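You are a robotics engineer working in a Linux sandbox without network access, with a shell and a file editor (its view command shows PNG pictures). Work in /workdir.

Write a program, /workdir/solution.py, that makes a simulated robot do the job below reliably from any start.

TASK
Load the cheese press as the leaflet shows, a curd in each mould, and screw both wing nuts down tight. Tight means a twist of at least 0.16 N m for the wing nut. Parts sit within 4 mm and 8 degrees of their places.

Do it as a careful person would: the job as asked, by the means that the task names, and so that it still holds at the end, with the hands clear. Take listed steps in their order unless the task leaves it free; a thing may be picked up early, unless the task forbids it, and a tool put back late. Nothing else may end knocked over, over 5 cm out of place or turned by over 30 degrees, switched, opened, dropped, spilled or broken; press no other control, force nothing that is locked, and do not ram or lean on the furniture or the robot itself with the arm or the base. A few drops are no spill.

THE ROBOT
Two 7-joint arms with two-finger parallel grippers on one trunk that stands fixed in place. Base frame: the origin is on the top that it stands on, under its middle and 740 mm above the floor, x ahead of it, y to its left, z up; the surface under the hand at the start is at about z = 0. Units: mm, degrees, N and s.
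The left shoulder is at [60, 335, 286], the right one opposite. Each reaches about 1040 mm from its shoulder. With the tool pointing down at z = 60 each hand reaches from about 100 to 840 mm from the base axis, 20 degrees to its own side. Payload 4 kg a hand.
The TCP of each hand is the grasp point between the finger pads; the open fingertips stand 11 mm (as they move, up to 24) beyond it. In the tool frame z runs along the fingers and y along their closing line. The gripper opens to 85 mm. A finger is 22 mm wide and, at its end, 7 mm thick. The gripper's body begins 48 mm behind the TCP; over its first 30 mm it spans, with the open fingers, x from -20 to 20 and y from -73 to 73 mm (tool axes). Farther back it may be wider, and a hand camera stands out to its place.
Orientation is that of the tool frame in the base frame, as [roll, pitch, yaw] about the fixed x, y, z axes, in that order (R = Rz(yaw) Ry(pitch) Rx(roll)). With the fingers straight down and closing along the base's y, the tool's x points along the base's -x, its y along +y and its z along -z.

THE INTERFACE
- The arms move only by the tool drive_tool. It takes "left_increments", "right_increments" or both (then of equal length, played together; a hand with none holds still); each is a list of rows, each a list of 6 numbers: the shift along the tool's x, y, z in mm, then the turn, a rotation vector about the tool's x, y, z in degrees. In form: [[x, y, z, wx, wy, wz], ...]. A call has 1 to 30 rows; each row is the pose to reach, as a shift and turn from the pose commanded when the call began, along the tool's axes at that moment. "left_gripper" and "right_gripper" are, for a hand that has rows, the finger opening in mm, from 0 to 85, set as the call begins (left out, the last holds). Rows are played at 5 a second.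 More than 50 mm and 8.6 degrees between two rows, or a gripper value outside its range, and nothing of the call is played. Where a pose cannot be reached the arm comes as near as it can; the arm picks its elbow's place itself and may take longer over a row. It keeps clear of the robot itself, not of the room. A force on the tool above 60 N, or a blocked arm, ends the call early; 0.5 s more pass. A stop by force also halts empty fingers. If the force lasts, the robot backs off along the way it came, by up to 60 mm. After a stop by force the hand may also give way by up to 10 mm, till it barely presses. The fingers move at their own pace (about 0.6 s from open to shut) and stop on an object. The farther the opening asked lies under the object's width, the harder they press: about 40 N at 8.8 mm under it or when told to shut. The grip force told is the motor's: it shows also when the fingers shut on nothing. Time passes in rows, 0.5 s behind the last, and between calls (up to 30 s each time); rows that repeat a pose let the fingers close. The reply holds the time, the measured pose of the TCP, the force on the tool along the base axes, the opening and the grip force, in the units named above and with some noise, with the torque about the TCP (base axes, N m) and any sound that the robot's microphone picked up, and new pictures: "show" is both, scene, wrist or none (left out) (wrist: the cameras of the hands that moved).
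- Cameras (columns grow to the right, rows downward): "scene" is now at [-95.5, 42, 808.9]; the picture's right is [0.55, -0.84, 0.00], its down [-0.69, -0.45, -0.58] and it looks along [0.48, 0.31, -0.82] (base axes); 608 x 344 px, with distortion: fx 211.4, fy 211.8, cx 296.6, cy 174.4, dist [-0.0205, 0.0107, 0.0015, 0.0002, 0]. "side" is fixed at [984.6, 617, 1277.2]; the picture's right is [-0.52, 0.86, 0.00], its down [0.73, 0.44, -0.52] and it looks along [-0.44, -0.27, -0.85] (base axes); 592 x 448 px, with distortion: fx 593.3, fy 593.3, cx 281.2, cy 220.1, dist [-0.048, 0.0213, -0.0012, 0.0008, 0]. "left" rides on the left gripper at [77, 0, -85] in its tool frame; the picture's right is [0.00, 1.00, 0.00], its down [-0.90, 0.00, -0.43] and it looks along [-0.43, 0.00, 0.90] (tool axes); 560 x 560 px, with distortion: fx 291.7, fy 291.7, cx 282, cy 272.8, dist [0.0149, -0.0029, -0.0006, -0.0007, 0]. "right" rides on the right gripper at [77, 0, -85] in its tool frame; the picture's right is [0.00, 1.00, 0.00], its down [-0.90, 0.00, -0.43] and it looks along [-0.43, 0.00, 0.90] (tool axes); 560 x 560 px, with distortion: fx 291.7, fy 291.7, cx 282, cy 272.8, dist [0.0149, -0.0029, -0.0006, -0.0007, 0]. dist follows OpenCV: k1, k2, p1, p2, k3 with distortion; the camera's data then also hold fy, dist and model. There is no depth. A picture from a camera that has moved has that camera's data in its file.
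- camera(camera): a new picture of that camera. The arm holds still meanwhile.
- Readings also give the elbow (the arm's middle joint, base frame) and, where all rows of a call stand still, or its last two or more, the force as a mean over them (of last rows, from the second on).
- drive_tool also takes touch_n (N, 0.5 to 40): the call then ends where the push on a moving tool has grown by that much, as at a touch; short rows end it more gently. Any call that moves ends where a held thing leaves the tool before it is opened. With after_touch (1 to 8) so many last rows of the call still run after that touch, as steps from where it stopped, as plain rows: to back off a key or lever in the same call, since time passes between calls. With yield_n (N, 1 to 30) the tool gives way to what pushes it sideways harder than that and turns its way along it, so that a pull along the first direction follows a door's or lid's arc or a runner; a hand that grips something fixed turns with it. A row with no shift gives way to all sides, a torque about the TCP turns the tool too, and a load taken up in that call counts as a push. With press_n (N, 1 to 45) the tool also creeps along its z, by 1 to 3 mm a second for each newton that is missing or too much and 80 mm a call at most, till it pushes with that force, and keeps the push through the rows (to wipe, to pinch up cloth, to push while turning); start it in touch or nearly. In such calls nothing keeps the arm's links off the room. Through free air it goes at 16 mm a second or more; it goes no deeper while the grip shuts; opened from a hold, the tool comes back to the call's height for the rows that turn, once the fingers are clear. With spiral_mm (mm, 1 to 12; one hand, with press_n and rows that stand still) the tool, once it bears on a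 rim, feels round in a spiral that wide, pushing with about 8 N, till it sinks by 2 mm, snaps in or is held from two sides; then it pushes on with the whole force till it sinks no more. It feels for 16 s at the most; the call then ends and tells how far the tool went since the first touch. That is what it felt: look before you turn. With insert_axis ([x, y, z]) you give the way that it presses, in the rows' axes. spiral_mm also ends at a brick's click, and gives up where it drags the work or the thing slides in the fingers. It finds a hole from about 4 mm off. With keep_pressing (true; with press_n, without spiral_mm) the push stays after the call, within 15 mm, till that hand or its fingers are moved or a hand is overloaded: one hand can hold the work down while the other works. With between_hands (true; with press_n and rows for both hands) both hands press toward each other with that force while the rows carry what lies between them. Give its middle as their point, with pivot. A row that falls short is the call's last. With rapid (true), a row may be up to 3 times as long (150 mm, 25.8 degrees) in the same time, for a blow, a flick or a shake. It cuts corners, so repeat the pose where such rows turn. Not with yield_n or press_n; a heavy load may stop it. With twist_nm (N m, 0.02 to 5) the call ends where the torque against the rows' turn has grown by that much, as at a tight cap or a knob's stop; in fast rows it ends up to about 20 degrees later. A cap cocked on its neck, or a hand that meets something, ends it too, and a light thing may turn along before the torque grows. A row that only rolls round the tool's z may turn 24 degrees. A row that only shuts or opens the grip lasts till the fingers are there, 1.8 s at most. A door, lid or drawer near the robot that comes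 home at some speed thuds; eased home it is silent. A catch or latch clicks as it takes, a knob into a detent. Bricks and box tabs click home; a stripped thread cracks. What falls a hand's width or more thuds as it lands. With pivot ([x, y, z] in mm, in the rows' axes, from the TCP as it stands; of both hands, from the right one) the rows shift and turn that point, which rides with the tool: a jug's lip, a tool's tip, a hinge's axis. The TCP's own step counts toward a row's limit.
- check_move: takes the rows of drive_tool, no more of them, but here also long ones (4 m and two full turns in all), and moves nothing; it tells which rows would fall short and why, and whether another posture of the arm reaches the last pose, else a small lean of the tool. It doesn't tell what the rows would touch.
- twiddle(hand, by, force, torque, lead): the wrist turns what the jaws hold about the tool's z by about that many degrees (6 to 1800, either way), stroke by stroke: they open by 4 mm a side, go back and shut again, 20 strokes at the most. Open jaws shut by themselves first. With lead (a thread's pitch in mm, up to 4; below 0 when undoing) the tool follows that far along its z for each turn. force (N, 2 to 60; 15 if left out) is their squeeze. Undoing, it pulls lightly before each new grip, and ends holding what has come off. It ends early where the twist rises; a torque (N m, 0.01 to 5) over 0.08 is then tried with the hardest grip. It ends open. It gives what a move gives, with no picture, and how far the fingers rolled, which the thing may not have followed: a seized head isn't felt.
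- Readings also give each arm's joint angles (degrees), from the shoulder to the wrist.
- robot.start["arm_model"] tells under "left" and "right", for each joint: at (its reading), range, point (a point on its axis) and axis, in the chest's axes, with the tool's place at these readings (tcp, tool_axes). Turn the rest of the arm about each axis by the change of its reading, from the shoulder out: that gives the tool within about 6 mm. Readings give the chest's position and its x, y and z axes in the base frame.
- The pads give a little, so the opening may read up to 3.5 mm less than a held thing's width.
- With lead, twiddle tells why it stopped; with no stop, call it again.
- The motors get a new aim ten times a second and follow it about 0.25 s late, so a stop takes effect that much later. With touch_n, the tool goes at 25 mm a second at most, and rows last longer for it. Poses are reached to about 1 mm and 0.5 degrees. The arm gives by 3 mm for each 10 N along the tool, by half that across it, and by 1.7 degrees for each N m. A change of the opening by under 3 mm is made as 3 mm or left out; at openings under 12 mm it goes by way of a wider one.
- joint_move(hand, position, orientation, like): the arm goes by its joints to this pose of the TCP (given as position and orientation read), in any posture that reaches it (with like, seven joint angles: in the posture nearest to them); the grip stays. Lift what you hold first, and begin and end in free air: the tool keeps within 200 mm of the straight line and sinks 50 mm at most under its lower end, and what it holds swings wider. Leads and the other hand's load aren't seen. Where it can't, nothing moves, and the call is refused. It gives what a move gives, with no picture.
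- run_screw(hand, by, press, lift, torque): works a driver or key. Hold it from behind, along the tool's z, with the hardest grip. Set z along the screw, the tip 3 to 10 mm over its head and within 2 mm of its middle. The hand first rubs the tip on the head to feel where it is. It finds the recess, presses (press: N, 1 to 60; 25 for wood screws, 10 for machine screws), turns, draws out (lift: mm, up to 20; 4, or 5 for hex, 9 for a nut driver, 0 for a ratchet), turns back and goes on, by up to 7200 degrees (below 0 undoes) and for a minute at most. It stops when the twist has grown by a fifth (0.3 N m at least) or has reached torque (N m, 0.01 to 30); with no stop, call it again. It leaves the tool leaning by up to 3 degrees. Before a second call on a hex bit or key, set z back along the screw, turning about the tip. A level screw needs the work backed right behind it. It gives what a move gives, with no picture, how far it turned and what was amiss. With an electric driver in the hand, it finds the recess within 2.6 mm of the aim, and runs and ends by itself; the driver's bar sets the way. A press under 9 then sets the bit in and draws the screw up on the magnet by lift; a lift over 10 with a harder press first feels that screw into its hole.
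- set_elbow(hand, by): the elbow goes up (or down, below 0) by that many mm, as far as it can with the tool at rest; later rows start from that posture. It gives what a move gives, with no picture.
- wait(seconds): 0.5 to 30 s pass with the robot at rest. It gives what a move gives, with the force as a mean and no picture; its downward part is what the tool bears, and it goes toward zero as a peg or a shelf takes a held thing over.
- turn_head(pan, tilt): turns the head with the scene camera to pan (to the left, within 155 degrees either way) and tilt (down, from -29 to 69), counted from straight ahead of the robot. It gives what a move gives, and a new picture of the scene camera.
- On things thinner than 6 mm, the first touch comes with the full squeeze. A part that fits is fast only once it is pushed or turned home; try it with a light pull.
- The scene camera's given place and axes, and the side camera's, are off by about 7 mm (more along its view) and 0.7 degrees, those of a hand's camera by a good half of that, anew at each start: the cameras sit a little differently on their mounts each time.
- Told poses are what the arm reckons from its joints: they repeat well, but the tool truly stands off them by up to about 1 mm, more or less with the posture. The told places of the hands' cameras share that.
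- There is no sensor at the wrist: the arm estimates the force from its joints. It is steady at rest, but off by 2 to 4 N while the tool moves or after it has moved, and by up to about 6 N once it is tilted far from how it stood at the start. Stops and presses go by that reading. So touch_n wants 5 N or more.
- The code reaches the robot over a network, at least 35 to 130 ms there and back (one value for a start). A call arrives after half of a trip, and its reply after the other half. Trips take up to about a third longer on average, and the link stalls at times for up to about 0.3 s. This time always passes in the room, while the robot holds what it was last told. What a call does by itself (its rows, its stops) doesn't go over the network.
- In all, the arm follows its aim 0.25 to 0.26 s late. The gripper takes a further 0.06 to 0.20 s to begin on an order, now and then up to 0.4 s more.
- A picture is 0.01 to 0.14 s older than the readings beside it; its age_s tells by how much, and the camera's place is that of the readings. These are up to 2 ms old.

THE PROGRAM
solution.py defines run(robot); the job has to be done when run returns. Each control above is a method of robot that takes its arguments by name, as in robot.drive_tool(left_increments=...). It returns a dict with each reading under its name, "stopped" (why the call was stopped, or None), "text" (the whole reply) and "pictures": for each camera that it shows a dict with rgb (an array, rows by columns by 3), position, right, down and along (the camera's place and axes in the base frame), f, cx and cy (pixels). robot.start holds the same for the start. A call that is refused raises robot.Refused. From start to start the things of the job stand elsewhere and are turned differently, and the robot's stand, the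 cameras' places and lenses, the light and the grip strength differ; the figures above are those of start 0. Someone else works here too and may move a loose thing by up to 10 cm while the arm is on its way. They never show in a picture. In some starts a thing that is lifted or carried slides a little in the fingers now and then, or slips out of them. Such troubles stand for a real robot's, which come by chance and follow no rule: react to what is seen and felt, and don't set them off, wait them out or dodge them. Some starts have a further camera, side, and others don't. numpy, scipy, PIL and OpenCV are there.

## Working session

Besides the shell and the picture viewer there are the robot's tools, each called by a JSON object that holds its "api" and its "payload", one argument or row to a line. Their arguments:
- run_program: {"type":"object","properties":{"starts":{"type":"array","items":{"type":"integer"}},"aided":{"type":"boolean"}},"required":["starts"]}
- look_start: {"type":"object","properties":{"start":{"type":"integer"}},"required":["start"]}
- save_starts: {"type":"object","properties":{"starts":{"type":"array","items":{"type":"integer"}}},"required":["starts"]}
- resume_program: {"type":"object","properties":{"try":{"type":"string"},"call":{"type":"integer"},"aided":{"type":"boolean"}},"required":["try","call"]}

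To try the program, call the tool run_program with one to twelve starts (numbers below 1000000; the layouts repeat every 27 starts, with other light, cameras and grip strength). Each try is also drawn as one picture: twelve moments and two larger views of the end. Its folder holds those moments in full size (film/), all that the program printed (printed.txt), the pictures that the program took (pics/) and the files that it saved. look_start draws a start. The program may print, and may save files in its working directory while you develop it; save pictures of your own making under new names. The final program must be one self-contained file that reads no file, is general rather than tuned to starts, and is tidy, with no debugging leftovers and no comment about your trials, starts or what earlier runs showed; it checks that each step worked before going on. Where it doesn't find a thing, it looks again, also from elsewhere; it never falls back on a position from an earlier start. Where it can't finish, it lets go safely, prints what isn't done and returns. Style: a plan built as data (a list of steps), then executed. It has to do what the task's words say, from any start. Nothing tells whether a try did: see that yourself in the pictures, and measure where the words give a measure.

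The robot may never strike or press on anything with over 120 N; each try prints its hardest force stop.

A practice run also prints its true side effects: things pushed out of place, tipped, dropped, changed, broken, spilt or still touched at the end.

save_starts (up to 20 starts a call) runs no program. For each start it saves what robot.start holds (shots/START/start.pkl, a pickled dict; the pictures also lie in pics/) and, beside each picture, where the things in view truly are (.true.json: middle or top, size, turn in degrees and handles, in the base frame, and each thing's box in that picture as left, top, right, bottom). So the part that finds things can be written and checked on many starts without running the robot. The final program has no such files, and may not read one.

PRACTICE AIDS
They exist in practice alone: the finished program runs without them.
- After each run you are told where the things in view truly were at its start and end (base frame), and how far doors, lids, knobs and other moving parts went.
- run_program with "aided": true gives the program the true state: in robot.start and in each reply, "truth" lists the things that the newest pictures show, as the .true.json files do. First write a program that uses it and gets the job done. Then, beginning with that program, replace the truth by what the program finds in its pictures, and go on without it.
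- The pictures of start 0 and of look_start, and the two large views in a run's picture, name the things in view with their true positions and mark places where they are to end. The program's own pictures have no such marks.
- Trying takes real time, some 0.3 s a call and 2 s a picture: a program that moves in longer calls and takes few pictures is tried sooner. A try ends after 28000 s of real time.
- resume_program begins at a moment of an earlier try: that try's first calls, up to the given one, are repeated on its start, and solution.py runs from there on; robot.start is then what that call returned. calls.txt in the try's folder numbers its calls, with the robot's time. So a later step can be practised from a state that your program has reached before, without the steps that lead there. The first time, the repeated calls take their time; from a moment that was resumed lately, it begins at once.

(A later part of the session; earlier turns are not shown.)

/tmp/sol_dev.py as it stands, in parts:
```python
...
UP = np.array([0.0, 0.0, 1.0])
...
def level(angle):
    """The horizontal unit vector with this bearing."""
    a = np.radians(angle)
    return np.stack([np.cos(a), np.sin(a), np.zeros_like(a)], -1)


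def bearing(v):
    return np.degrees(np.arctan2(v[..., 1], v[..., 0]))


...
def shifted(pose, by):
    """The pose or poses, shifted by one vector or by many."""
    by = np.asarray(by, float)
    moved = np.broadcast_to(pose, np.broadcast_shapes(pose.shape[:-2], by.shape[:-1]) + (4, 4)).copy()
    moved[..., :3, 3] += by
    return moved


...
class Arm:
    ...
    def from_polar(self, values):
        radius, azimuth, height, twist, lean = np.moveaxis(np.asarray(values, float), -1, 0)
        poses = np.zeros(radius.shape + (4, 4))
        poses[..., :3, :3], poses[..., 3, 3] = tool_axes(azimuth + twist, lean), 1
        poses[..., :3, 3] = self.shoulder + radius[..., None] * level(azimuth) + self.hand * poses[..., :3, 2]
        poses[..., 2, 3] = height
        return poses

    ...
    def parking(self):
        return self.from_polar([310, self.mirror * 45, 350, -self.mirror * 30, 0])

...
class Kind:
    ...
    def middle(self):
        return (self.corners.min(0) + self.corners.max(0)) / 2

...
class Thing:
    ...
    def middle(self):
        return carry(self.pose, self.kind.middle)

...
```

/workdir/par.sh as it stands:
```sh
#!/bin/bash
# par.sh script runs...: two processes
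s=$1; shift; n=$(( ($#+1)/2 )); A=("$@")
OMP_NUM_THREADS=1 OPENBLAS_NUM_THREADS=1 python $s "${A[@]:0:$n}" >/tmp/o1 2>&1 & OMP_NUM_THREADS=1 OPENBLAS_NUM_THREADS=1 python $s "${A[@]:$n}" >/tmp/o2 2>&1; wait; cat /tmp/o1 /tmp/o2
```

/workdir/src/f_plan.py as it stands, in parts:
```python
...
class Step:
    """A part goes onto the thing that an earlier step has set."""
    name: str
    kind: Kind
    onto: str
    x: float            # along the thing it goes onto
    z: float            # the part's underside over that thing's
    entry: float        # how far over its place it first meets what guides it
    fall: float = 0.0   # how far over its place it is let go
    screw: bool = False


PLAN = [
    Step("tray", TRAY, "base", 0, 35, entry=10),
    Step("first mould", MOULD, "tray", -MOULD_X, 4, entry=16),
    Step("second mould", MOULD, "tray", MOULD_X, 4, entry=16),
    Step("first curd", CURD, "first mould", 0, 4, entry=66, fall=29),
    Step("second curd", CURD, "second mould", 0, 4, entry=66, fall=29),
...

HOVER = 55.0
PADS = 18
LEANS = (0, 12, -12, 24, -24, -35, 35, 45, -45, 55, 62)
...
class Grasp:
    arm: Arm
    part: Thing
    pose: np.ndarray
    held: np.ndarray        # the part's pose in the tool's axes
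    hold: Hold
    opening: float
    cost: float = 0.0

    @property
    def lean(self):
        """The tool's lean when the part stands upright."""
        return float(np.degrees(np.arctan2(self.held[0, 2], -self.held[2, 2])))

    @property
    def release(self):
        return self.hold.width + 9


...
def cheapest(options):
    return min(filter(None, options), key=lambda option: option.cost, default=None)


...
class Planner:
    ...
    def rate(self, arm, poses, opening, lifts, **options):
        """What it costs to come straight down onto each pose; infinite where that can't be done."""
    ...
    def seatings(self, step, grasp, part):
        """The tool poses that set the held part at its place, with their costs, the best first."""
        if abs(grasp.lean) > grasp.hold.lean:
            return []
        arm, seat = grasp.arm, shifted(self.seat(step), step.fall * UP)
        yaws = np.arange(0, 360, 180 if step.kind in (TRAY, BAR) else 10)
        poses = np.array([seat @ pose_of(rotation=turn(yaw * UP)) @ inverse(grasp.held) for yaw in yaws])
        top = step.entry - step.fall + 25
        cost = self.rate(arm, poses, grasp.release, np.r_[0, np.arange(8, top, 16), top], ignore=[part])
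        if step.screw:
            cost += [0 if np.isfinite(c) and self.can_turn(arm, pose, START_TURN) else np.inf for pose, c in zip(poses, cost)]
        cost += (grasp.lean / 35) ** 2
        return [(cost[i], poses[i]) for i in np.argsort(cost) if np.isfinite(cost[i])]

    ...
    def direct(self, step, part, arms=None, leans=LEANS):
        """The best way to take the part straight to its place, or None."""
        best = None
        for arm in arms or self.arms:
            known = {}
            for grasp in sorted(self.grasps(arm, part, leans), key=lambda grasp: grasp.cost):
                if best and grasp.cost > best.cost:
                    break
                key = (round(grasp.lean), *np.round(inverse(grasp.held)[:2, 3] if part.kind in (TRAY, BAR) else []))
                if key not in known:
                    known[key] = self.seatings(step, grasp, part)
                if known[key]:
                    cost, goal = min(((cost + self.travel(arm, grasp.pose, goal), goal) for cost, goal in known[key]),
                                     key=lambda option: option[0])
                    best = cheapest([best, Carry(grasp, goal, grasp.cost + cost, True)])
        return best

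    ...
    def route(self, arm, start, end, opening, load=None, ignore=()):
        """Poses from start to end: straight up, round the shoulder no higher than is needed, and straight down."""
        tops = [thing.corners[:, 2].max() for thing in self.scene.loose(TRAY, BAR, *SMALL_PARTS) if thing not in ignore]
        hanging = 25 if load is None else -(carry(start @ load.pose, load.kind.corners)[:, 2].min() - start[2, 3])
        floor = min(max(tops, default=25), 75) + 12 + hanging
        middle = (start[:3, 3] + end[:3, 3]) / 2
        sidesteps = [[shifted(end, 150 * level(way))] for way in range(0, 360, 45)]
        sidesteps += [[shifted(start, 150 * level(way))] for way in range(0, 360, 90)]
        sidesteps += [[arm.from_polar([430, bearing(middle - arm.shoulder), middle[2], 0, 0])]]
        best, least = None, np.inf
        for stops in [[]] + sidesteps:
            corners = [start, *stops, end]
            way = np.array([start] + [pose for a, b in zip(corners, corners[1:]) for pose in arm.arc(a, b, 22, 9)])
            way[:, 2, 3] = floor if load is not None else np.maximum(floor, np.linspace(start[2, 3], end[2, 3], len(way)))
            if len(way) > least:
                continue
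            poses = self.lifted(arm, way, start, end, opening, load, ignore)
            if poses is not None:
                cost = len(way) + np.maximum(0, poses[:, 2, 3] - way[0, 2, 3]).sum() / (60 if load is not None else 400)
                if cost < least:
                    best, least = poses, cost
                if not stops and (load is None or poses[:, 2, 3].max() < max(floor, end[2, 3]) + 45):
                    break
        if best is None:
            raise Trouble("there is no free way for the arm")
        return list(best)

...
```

```bash
cd /workdir && python - <<'E'
p='src/f_plan.py'; s=open(p).read()
s=s.replace('''        sidesteps += [[arm.from_polar([430, bearing(middle - arm.shoulder), middle[2], 0, 0])]]
        best, least = None, np.inf
        for stops in [[]] + sidesteps:
''','''        detours = [[arm.from_polar([radius, bearing(middle - arm.shoulder), middle[2], twist, 0])]
                   for radius in (430, 300, 600) for twist in (0, 90, -90)]
        detours += [[shifted(start, 150 * level(a)), shifted(end, 170 * level(b))]
                    for a in range(0, 360, 90) for b in range(0, 360, 60)]
        best, least = None, np.inf
        for number, stops in enumerate([[]] + sidesteps + detours):
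            if best is not None and number > len(sidesteps) + 1:
                break
''')
s=s.replace('''        best = None
        for way, good_enough in ((self.direct, 5), (self.by_table, 11), (self.aside, np.inf)):
            best = cheapest([best, *(way(step, part) for part in parts)])
            if best and best.cost < good_enough:
                break
        return best
''','''        for _ in range(6):
            best = None
            for way, good_enough in ((self.direct, 5), (self.by_table, 11), (self.aside, np.inf)):
                best = cheapest([best, *(way(step, part) for part in parts)])
                if best and best.cost < good_enough:
                    break
            if not best or self.passable(step, best):
                return best
        return None

    def passable(self, step, option):
        """Whether the arm gets to the grasp and on from there. If not, these poses are shunned from now on."""
        grasp, arm = option.grasp, option.grasp.arm
        try:
            self.route(arm, arm.parking(), shifted(grasp.pose, HOVER * UP), grasp.opening)
            self.route(arm, shifted(grasp.pose, LIFT * UP), shifted(option.goal, (step.over if option.final else LIFT) * UP),
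                       grasp.hold.width, grasp.load, [grasp.part])
            return True
        except Trouble:
            self.shunned += [(arm, grasp.pose), (arm, option.goal)]
            return False
''')
s=s.replace('''    screw: bool = False

''','''    screw: bool = False

    @property
    def over(self):
        """The height over the point of letting go from which the part is lowered."""
        return self.entry - self.fall + 25

''',1)
s=s.replace('''        top = step.entry - step.fall + 25
        cost = self.rate(arm, poses, grasp.release, np.r_[0, np.arange(8, top, 16), top], ignore=[part])''','''        cost = self.rate(arm, poses, grasp.release, np.r_[0, np.arange(8, step.over, 16), step.over], ignore=[part])''')
s=s.replace("HOVER = 55.0\n","HOVER, LIFT = 55.0, 20.0\n")
s=s.replace('''    @property
    def release(self):''','''    @property
    def load(self):
        """The part, with its place told in the tool's axes."""
        return Thing(self.part.kind, self.held)

    @property
    def release(self):''')
open(p,'w').write(s)
E
./par.sh tp1.py 6 11 3 8
```

```text
6 19s/4 tr:L12 mo:L mo:R cu:R cu:L fo:L fo:L-12 ba:R-45^145>L sp:L-12 sp:R-24 wa:L wa:L12 nu:L-45>R nu:L-45>R
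11 21s/3 tr:L mo:R-24 mo:L-24 cu:R cu:R-12 fo:L fo:R ba:R12 sp:R12 sp:L24 wa:R wa:R12 nu:R12>R-24>R nu:R45>R-35>R
3 21s/3 tr:L12^162 mo:L mo:L-12 cu:L cu:R-12 fo:L fo:L-12 ba:L sp:L12 sp:L12 wa:L-24 wa:L-24 nu:L-35>L nu:L>L-35>L
8 20s/5 tr:L12 mo:L-12 mo:L-12 cu:R cu:L fo:L fo:L-12 ba:L sp:L sp:R-24 wa:L wa:R12 nu:L-24^179>L nu:L-12^85>L-24>L
```

```bash
cd /workdir && ls; ls runs | tail -22 | tr '\n' ' '; for r in 014 015 016 017; do echo "== $r"; tail -n 16 runs/${r}_start1/printed.txt | cut -c1-190; done; sed -n '370,416p' runs/015_start1/calls.txt | cut -c1-210 | tail -22
```

```text
build.sh
cam.py
crops.py
dbg1.py
dbg2.py
dev.py
e1.py
exlib.py
lay.py
lay2.py
mont.py
par.sh
pics
runs
shots
solution.py
src
start0
stat1.py
stat2.py
t_survey.py
tp1.py
tv1.py
tv2.py
tv3.py
tv4.py
tv5.py
tv6.py
tv7.py
tv8.py
v
011_start1 012_start1 013_start1 014_start1 015_start1 016_start1 017_start1 018_start0 018_start18 018_start5 019_start27 019_start28 019_start29 019_start30 019_start31 019_start32 019_start33 019_start34 019_start35 019_start36 019_start37 019_start38 == 014
  File "solution.py", line 64, in up
    p,R=s.cmd[h]; s.go(h,(p[0],p[1],z),R)
                  ~~~~^^^^^^^^^^^^^^^^^^^
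  File "solution.py", line 31, in go
    return s.play(h,[(p0+(p-p0)*t,R0@Rot.from_rotvec(w*t).as_matrix()) for t in np.arange(1,n+1)/n],grip,**k)
           ~~~~~~^^^^^^^^^^^^^^^^^^^^^^^^^^^^^^^^^^^^^^^^^^^^^^^^^^^^^^^^^^^^^^^^^^^^^^^^^^^^^^^^^^^^^^^^^^^^
  File "solution.py", line 26, in play
    if np.linalg.norm(s.pose(h)[0]-s.cmd[h][0])>12: s.say(h,1); raise Exception('short '+s.last['text'][:200])
                                                                ^^^^^^^^^^^^^^^^^^^^^^^^^^^^^^^^^^^^^^^^^^^^^^
Exception: short time: 604.0
left_position: [348.4, 449.5, 330.0]
left_orientation: [-179.9, 0.1, 0.2]
left_ft_force: [2.1, 0.2, -1.3]
left_wrist_torque: [-0.19, 0.41, 0.16]
left_gripper_width: 35.0
left_grasp_force: 
== 015
630 r [297.3, -196.1, 242.9] [-179.9, 0.1, 149.8] F [1.2, 0.2, -0.1] Tz 0.1 w 18.6 40.4 stopped in row 6 (right hand): the force on the tool changed by as muc
zrod 242.98705226086102
wing nut [299.0, -197.0, 229.0] y150.0 t0; wing nut [419.0, -221.0, 10.0] y-111.0 t90
633 r [299.6, -195.4, 242.2] [179.7, -0.3, 60.3] F [6.3, 1.3, 4.8] Tz 0.01 w 18.6 40.7 
: 40.7
right_joint angles: [-18.1, 1.5, -47.5, 118.5, 1.4, 60.1, 30.1]
right_elbow: [64.0, -339.2, 706.9]
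right joints allow a turn about the tool's z of: [200.0, -230.0]
chest position: [-0.0, -0.1, 285.9]
chest axes: [[1.0, 0.0, 0.0], [0.0, 1.0, 0.0], [0.0, 0.0, 1.0]]
head pan, tilt: [-14.3, 65.7] 30.1
636 r [300.1, -197.7, 242.0] [180.0, -0.4, -29.9] F [5.3, -2.0, 6.2] Tz 0.02 w 18.6 40.8 
 -59.8
639 r [298.0, -198.3, 241.6] [-179.7, -0.4, -120.1] F [1.7, -5.5, 1.8] Tz 0.04 w 19.4 40.6 
 -150.1
wing nut [299.0, -197.0, 228.0] y-120.0 t0; wing nut [419.0, -221.0, 10.0] y-111.0 t90
== 016
0 664 [299.0, -197.0, 227.0] -33.0 [151.0, 205.0, 205.0] hd -69.8 T 0.11 0.06 [0.4, -1.0, -1.0] 24.7 
1 678 [299.0, -197.0, 226.0] 148.0 [151.0, 205.0, 205.0] hd -69.7 T 0.01 -0.07 [1.7, -0.9, 0.0] 24.7 
2 691 [299.0, -197.0, 225.0] -32.0 [151.0, 205.0, 205.0] hd -69.8 T 0.0 0.03 [-0.5, -0.6, 0.0] 24.7 
3 706 [298.0, -197.0, 224.0] 148.0 [151.0, 205.0, 205.0] hd -69.9 T 0.06 0.04 [0.4, 0.0, 0.7] 24.7 
4 720 [298.0, -197.0, 224.0] -32.0 [151.0, 205.0, 205.0] hd -69.9 T 0.06 -0.04 [0.6, -2.0, 1.8] 24.7 
5 734 [298.0, -197.0, 223.0] 148.0 [151.0, 205.0, 205.0] hd -69.8 T 0.04 0.02 [1.2, 0.1, 1.1] 24.7 
6 748 [298.0, -197.0, 222.0] -31.0 [151.0, 205.0, 205.0] hd -69.9 T 0.02 -0.02 [0.6, -0.3, 0.4] 24.7 
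7 762 [298.0, -197.0, 222.0] 149.0 [151.0, 205.0, 205.0] hd -69.9 T -0.01 0.16 [1.2, -0.4, -0.5] 24.7 
774 r [298.0, -195.0, 234.9] [-179.7, -0.5, 69.3] F [0.9, 0.4, -1.4] Tz 0.09 w 25.1 0.1 stopped in row 5 (right hand): the torque grew by the amount asked; th
8 774 [298.0, -197.0, 221.0] 111.0 [151.0, 205.0, 205.0] hd 69.3 T -0.12 0.09 [0.9, 0.4, -1.4] 25.1 stopped in row 5 (right hand): the torque grew by the amount asked; the commanded pose is 
== 017
0 [298.0, -197.0, 221.0] 111.0 [(109.0, -98.0), (151.0, -98.0), (205.0, -82.0), (205.0, -24.0)] hd 72.0 T [-0.02, -0.01, -0.04] [0.5, 0.6, -0.1] 24.7  []
0 [298.0, -197.0, 221.0] 111.0 [(109.0, -98.0), (151.0, -98.0), (205.0, -82.0), (205.0, -24.0)] hd 68.2 T [0.12, 0.24, 0.18] [4.3, -0.2, 1.3] 25.5  []
1 [298.0, -197.0, 221.0] 105.0 [(109.0, -98.0), (151.0, -98.0), (205.0, -82.0), (205.0, -24.0)] hd 64.6 T [-0.11, 0.11, 0.23] [3.7, 0.0, 1.6] 23.6  []
2 [298.0, -197.0, 221.0] 103.0 [(109.0, -98.0), (151.0, -98.0), (205.0, -82.0), (205.0, -24.0)] hd 60.9 T [0.08, 0.09, 0.46] [4.1, -0.7, 1.9] 24.3  []
782 r [298.4, -196.6, 234.7] [180.0, -0.2, 56.7] F [-0.5, -0.4, 0.7] Tz 0.65 w 27.7 16.7 stopped in row 5 (right hand): the held thing left the tool; the comma
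3 [298.0, -197.0, 221.0] 103.0 [(109.0, -98.0), (151.0, -98.0), (205.0, -82.0), (205.0, -24.0)] hd 56.7 T [0.06, -0.24, 0.65] [-0.5, -0.4, 0.7] 27.7 stopped in row 5 (right hand): the held t
4 [298.0, -197.0, 221.0] 103.0 [(109.0, -98.0), (151.0, -98.0), (205.0, -82.0), (205.0, -24.0)] hd 55.8 T [0.13, 0.17, 1.84] [1.4, -1.4, -0.4] 27.7  []
785 r [298.9, -197.0, 235.0] [-180.0, -0.2, 67.6] F [1.7, -0.2, -1.2] Tz 0.01 w 25.1 0.0 stopped in row 5 (right hand): the held thing left the tool; the comma
back [298.0, -197.0, 221.0] 103.0 [(109.0, -98.0), (151.0, -98.0), (205.0, -82.0), (205.0, -24.0)] hd 67.6 T [-0.09, 0.29, 0.01] [1.7, -0.2, -1.2] 25.1 stopped in row 5 (right hand): the hel
392 609.6 s drive_tool
393 610.6 s drive_tool
394 611.6 s drive_tool
395 612.6 s drive_tool
396 613.6 s drive_tool
397 615.0 s drive_tool
398 616.0 s drive_tool
399 616.2 s camera
400 618.0 s drive_tool
401 622.7 s drive_tool
402 623.7 s drive_tool
403 624.7 s drive_tool
404 625.7 s drive_tool
405 626.8 s drive_tool
406 627.8 s drive_tool
407 627.9 s camera
408 629.7 s drive_tool
409 629.8 s camera
410 632.8 s drive_tool
411 635.8 s drive_tool
412 638.7 s drive_tool
413 638.8 s camera
```

```bash
cd /workdir && python - <<'E'
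import pickle
s=pickle.load(open('shots/0/start.pkl','rb')); print(list(s)); print(s['arm_model']['right']['range']); print({k:(v if k!='rgb' else 0) for k,v in s['pictures']['left'].items()})
E
sed -n 8,40p exlib.py; cat e1.py | head -40; ls runs/016_start1; grep -rh "allow a turn" runs/*/printed.txt | head
```

```text
['stopped', 'text', 'time', 'left_position', 'left_orientation', 'left_ft_force', 'left_wrist_torque', 'left_gripper_width', 'left_grasp_force', 'left_joint angles', 'left_elbow', 'right_position', 'right_orientation', 'right_ft_force', 'right_wrist_torque', 'right_gripper_width', 'right_grasp_force', 'right_joint angles', 'right_elbow', 'chest position', 'chest axes', 'head pan, tilt', 'pictures', 'arm_model']
[[-175.0, 175.0], [-126.0, 126.0], [-175.0, 175.0], [2.0, 145.0], [-175.0, 175.0], [-117.0, 117.0], [-175.0, 175.0]]
{'position': array([386.4, 544.5, 354.7]), 'right': array([ 1.8e-03,  1.0e+00, -7.0e-04]), 'down': array([ 0.9029, -0.0014,  0.4299]), 'along': array([ 0.4299, -0.0014, -0.9029]), 'f': 291.7, 'cx': 282.0, 'cy': 272.8, 'fy': 291.7, 'dist': array([ 0.0149, -0.0029, -0.0006, -0.0007,  0.    ]), 'model': 'radial', 'age_s': 0.05, 'rgb': 0}
def u(a): return np.array([np.cos(np.radians(a)),np.sin(np.radians(a))])
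SH={'left':np.array([60,330.]),'right':np.array([60,-330.])}
class A:
    def __init__(s,robot):
        s.r=robot; s.last=robot.start; s.cmd={h:s.pose(h) for h in SH}; s.quiet=False
    def pose(s,h): return np.array(s.last[h+'_position'],float),rpy(s.last[h+'_orientation'])
    def rel(s,h,P):
        p0,R0=s.cmd[h]; return [[float(v) for v in np.r_[R0.T@(p-p0),Rot.from_matrix(R0.T@R).as_rotvec(degrees=True)]] for p,R in P]
    def play(s,h,P,grip=None,hold=1,**k):
        P=list(P)+[P[-1]]*hold
        while P:
            n=min(len(P),30)
            rows=s.rel(h,P[:n]); big=[i for i,r in enumerate(rows) if np.linalg.norm(r[3:])>160]
            if big: n=big[0]
            if grip is not None: k[h+'_gripper']=grip
            s.last=s.r.drive_tool(**{h+'_increments':rows[:n]},**k)
            s.cmd[h]=P[n-1]; P=P[n:]
            if s.last['stopped']: s.cmd[h]=s.pose(h); break
            if np.linalg.norm(s.pose(h)[0]-s.cmd[h][0])>12: s.say(h,1); raise Exception('short '+s.last['text'][:200])
        s.say(h); return s.last
    def go(s,h,p,R=None,grip=None,step=45,ang=8,**k):
        p0,R0=s.cmd[h]; R=R0 if R is None else R; p=np.array(p,float); w=Rot.from_matrix(R0.T@R).as_rotvec()
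        n=int(max(1,np.ceil(np.linalg.norm(p-p0)/step),np.ceil(np.degrees(np.linalg.norm(w))/ang)))
        return s.play(h,[(p0+(p-p0)*t,R0@Rot.from_rotvec(w*t).as_matrix()) for t in np.arange(1,n+1)/n],grip,**k)
    def cyl(s,h,p,R):
        y=R[:,1]; hd=np.degrees(np.arctan2(y[0],-y[1])); l=np.degrees(np.arctan2(R[2,0],-R[2,2])); d=(p-R[:,2]*310)[:2]-SH[h]; az=np.degrees(np.arctan2(d[1],d[0]))
        return np.array([np.linalg.norm(d),az,p[2],wrap(hd-az),l])
    def to(s,h,p,hd,lean=0,grip=None):
        a=s.cyl(h,*s.cmd[h]); b=s.cyl(h,np.array(p,float),frame(hd,lean)); q7=s.last[h+'_joint angles'][6]
        for n in range(1,200):
            P=[]
            for t in np.arange(n+1)/n:
                c=a+(b-a)*t; R=frame(c[1]+c[3],c[4]); P.append((np.r_[SH[h]+c[0]*u(c[1])+R[:2,2]*310,c[2]],R))
def roll(a,h,deg,dz=0,step=22,**k):
    p,R=a.cmd[h]; n=int(np.ceil(abs(deg)/step))
    return a.play(h,[(p+[0,0,dz*t],Rz(-deg*t)@R) for t in np.arange(1,n+1)/n],**k)
def run(robot):
    a=A(robot); L,R='left','right'
    a.quiet=True
    def rep(i):
        l=a.last; c=robot.camera(camera='right'); t=[t for t in c['truth'] if t['name']=='wing nut' and t['centre'][2]>100][0]
        print(i,t['centre'],t['yaw'],[(x['centre'][2],x['yaw']) for x in c['truth'] if x['name'] in('pressing bar','thick washer','cheese press base')],'hd',l['right_orientation'][2],'T',l['right_wrist_torque'],l['right_ft_force'],l['right_gripper_width'],(l['stopped'] or '')[:60],[k for k in l if 'sound' in k or 'hear' in k])
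    a.go(R,(298.4,-196.7,234.5),frame(72)); rep(0)
    for i in range(12):
        roll(a,R,4,step=2,hold=3); rep(i)
        if abs(a.last['right_wrist_torque'][2])>0.8: break
    roll(a,R,-15,step=5,hold=3); rep('back')
calls.txt
film
film.png
pics
printed.txt
solution.py
right joints allow a turn about the tool's z of: [360.0, -50.0]
dict_keys(['stopped', 'text', 'time', 'left_position', 'left_orientation', 'left_ft_force', 'left_wrist_torque', 'left_gripper_width', 'left_grasp_force', 'left_joint angles', 'left_elbow', 'right_position', 'right_orientation', 'right_ft_force', 'right_wrist_torque', 'right_gripper_width', 'right_grasp_force', 'right_joint angles', 'right_elbow', "right joints allow a turn about the tool's z of", 'chest position', 'chest axes', 'head pan, tilt', 'truth', 'pictures'])
right joints allow a turn about the tool's z of: [200.0, -230.0]
```

```bash
cd /workdir && tail -n 22 runs/016_start1/solution.py; tail -n 28 runs/015_start1/solution.py; grep -n "stopped in" runs/01[3-7]_start1/printed.txt | cut -c1-330 | head -8
```

```text
    return g
def leanplace(a,h,pt,hd,lean,g,op,zt=330):
    R=frame(hd,lean); p=np.array(pt,float)-R@g
    a.quiet=True; a.to(h,(*p[:2],zt),hd,lean); a.go(h,p+[0,0,15]); a.quiet=False; a.go(h,p+[0,0,.5],step=5); a.grip(h,op,3); a.quiet=True; a.go(h,p-R[:,2]*40,step=20); a.pic(h); a.up(h,zt); a.quiet=False
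def roll(a,h,deg,dz=0,step=22,**k):
    p,R=a.cmd[h]; n=int(np.ceil(abs(deg)/step))
    return a.play(h,[(p+[0,0,dz*t],Rz(-deg*t)@R) for t in np.arange(1,n+1)/n],**k)
def run(robot):
    a=A(robot); L,R='left','right'
    a.quiet=True
    a.grip(R,62); r=np.array([298.7,-196.7])
    z=216+3+tip(24)
    a.go(R,(*r,z),frame(-120)); roll(a,R,-180)
    a.grip(R,25); roll(a,R,130)
    for i in range(22):
        roll(a,R,-200 if i else -200,grip=62) if False else None
        a.grip(R,62,1); roll(a,R,-200); a.grip(R,25,1); t0=a.last['right_wrist_torque'][2]
        roll(a,R,200,twist_nm=0.35,step=15,hold=2); l=a.last
        c=robot.camera(camera='right'); t=[t for t in c['truth'] if t['name']=='wing nut' and t['centre'][2]>100][0]
        print(i,round(l['time']),t['centre'],t['yaw'],[x['centre'][2] for x in c['truth'] if x['name'] in('pressing bar','thick washer')],'hd',l['right_orientation'][2],'T',t0,l['right_wrist_torque'][2],l['right_ft_force'],l['right_gripper_width'],(l['stopped'] or '')[:120])
        if l['stopped']: break
        a.go(R,(*r,t['centre'][2]-12+3+tip(24)))
        if touch: s.go(h,(*c[:2],z-6),step=4,touch_n=touch,hold=0)
        else: s.go(h,(*c[:2],z),step=8)
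        print('   tip z',round(s.last[h+'_position'][2]-tip(w),1),'expected',ztip)
        s.quiet=True; s.grip(h,op,3); s.up(h); s.quiet=False
def show(t,names=None): print('; '.join(f"{x['name'][-8:]} {x['centre']} y{x['yaw']} t{x['tilt']}" for x in t['truth'] if not names or any(n in x['name'] for n in names)))
def leanpick(a,h,pt,hd,lean,w,op,cl,s=6,xo=None,zt=330):
    R=frame(hd,lean); xo=(-np.sign(lean)*5 if xo is None else xo); g=np.array([xo,0,tip(w)-s]); p=np.array(pt,float)-R@g
    a.quiet=True; a.to(h,(*(p-R[:,2]*40)[:2],zt),hd,lean,op); a.go(h,p-R[:,2]*40); a.go(h,p,step=15); a.settle(h,p,.5); a.quiet=False; a.grip(h,cl,3); a.quiet=True; a.go(h,p+[0,0,30],step=15); a.pic(h); a.up(h,zt); a.quiet=False
    return g
def leanplace(a,h,pt,hd,lean,g,op,zt=330):
    R=frame(hd,lean); p=np.array(pt,float)-R@g
    a.quiet=True; a.to(h,(*p[:2],zt),hd,lean); a.go(h,p+[0,0,15]); a.quiet=False; a.go(h,p+[0,0,.5],step=5); a.grip(h,op,3); a.quiet=True; a.go(h,p-R[:,2]*40,step=20); a.pic(h); a.up(h,zt); a.quiet=False
def run(robot):
    a=A(robot); B=np.array([315.0,-86.]); by=-99
    L,R='left','right'
    R1,R2=B+112*u(by),B-112*u(by)
    a.to(R,(490,-30,130),-90,0)
    xy=(492,-49)
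    a.to(R,(*xy,120),0,0,40); a.pic(R)
    a.go(R,(*xy,2+tip(19))); a.settle(R,(*xy,2+tip(19))); a.grip(R,5); a.go(R,(*xy,60)); a.pic(R); a.up(R,280)
    a.to(R,(*R1,280),150)
    z=217+2+tip(19)
    a.go(R,(*R1,z+8)); a.settle(R,(*R1,z+8)); a.pic(R)
    c=a.cmd[R][0]; a.go(R,c-[0,0,18],step=2,touch_n=5,hold=0); print('zrod',z)
    show(robot.camera(camera='right'),['nut'])
    for i in range(3):
        r=robot.drive_tool(right_increments=[[0,0,0,0,0,15*(k+1)] for k in range(6)],press_n=5); a.last=r; a.say(R); print(r['text'][-300:] if i==0 else '',r['right_joint angles'][6])
    show(robot.camera(camera='right'),['nut'])
runs/015_start1/printed.txt:12:630 r [297.3, -196.1, 242.9] [-179.9, 0.1, 149.8] F [1.2, 0.2, -0.1] Tz 0.1 w 18.6 40.4 stopped in row 6 (right hand): the force on the tool changed by as muc
runs/016_start1/printed.txt:9:774 r [298.0, -195.0, 234.9] [-179.7, -0.5, 69.3] F [0.9, 0.4, -1.4] Tz 0.09 w 25.1 0.1 stopped in row 5 (right hand): the torque grew by the amount asked; th
runs/016_start1/printed.txt:10:8 774 [298.0, -197.0, 221.0] 111.0 [151.0, 205.0, 205.0] hd 69.3 T -0.12 0.09 [0.9, 0.4, -1.4] 25.1 stopped in row 5 (right hand): the torque grew by the amount asked; the commanded pose is now the measured one
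runs/017_start1/printed.txt:5:782 r [298.4, -196.6, 234.7] [180.0, -0.2, 56.7] F [-0.5, -0.4, 0.7] Tz 0.65 w 27.7 16.7 stopped in row 5 (right hand): the held thing left the tool; the comma
runs/017_start1/printed.txt:6:3 [298.0, -197.0, 221.0] 103.0 [(109.0, -98.0), (151.0, -98.0), (205.0, -82.0), (205.0, -24.0)] hd 56.7 T [0.06, -0.24, 0.65] [-0.5, -0.4, 0.7] 27.7 stopped in row 5 (right hand): the held thing left the tool; []
runs/017_start1/printed.txt:8:785 r [298.9, -197.0, 235.0] [-180.0, -0.2, 67.6] F [1.7, -0.2, -1.2] Tz 0.01 w 25.1 0.0 stopped in row 5 (right hand): the held thing left the tool; the comma
runs/017_start1/printed.txt:9:back [298.0, -197.0, 221.0] 103.0 [(109.0, -98.0), (151.0, -98.0), (205.0, -82.0), (205.0, -24.0)] hd 67.6 T [-0.09, 0.29, 0.01] [1.7, -0.2, -1.2] 25.1 stopped in row 5 (right hand): the held thing left the tool; []
```

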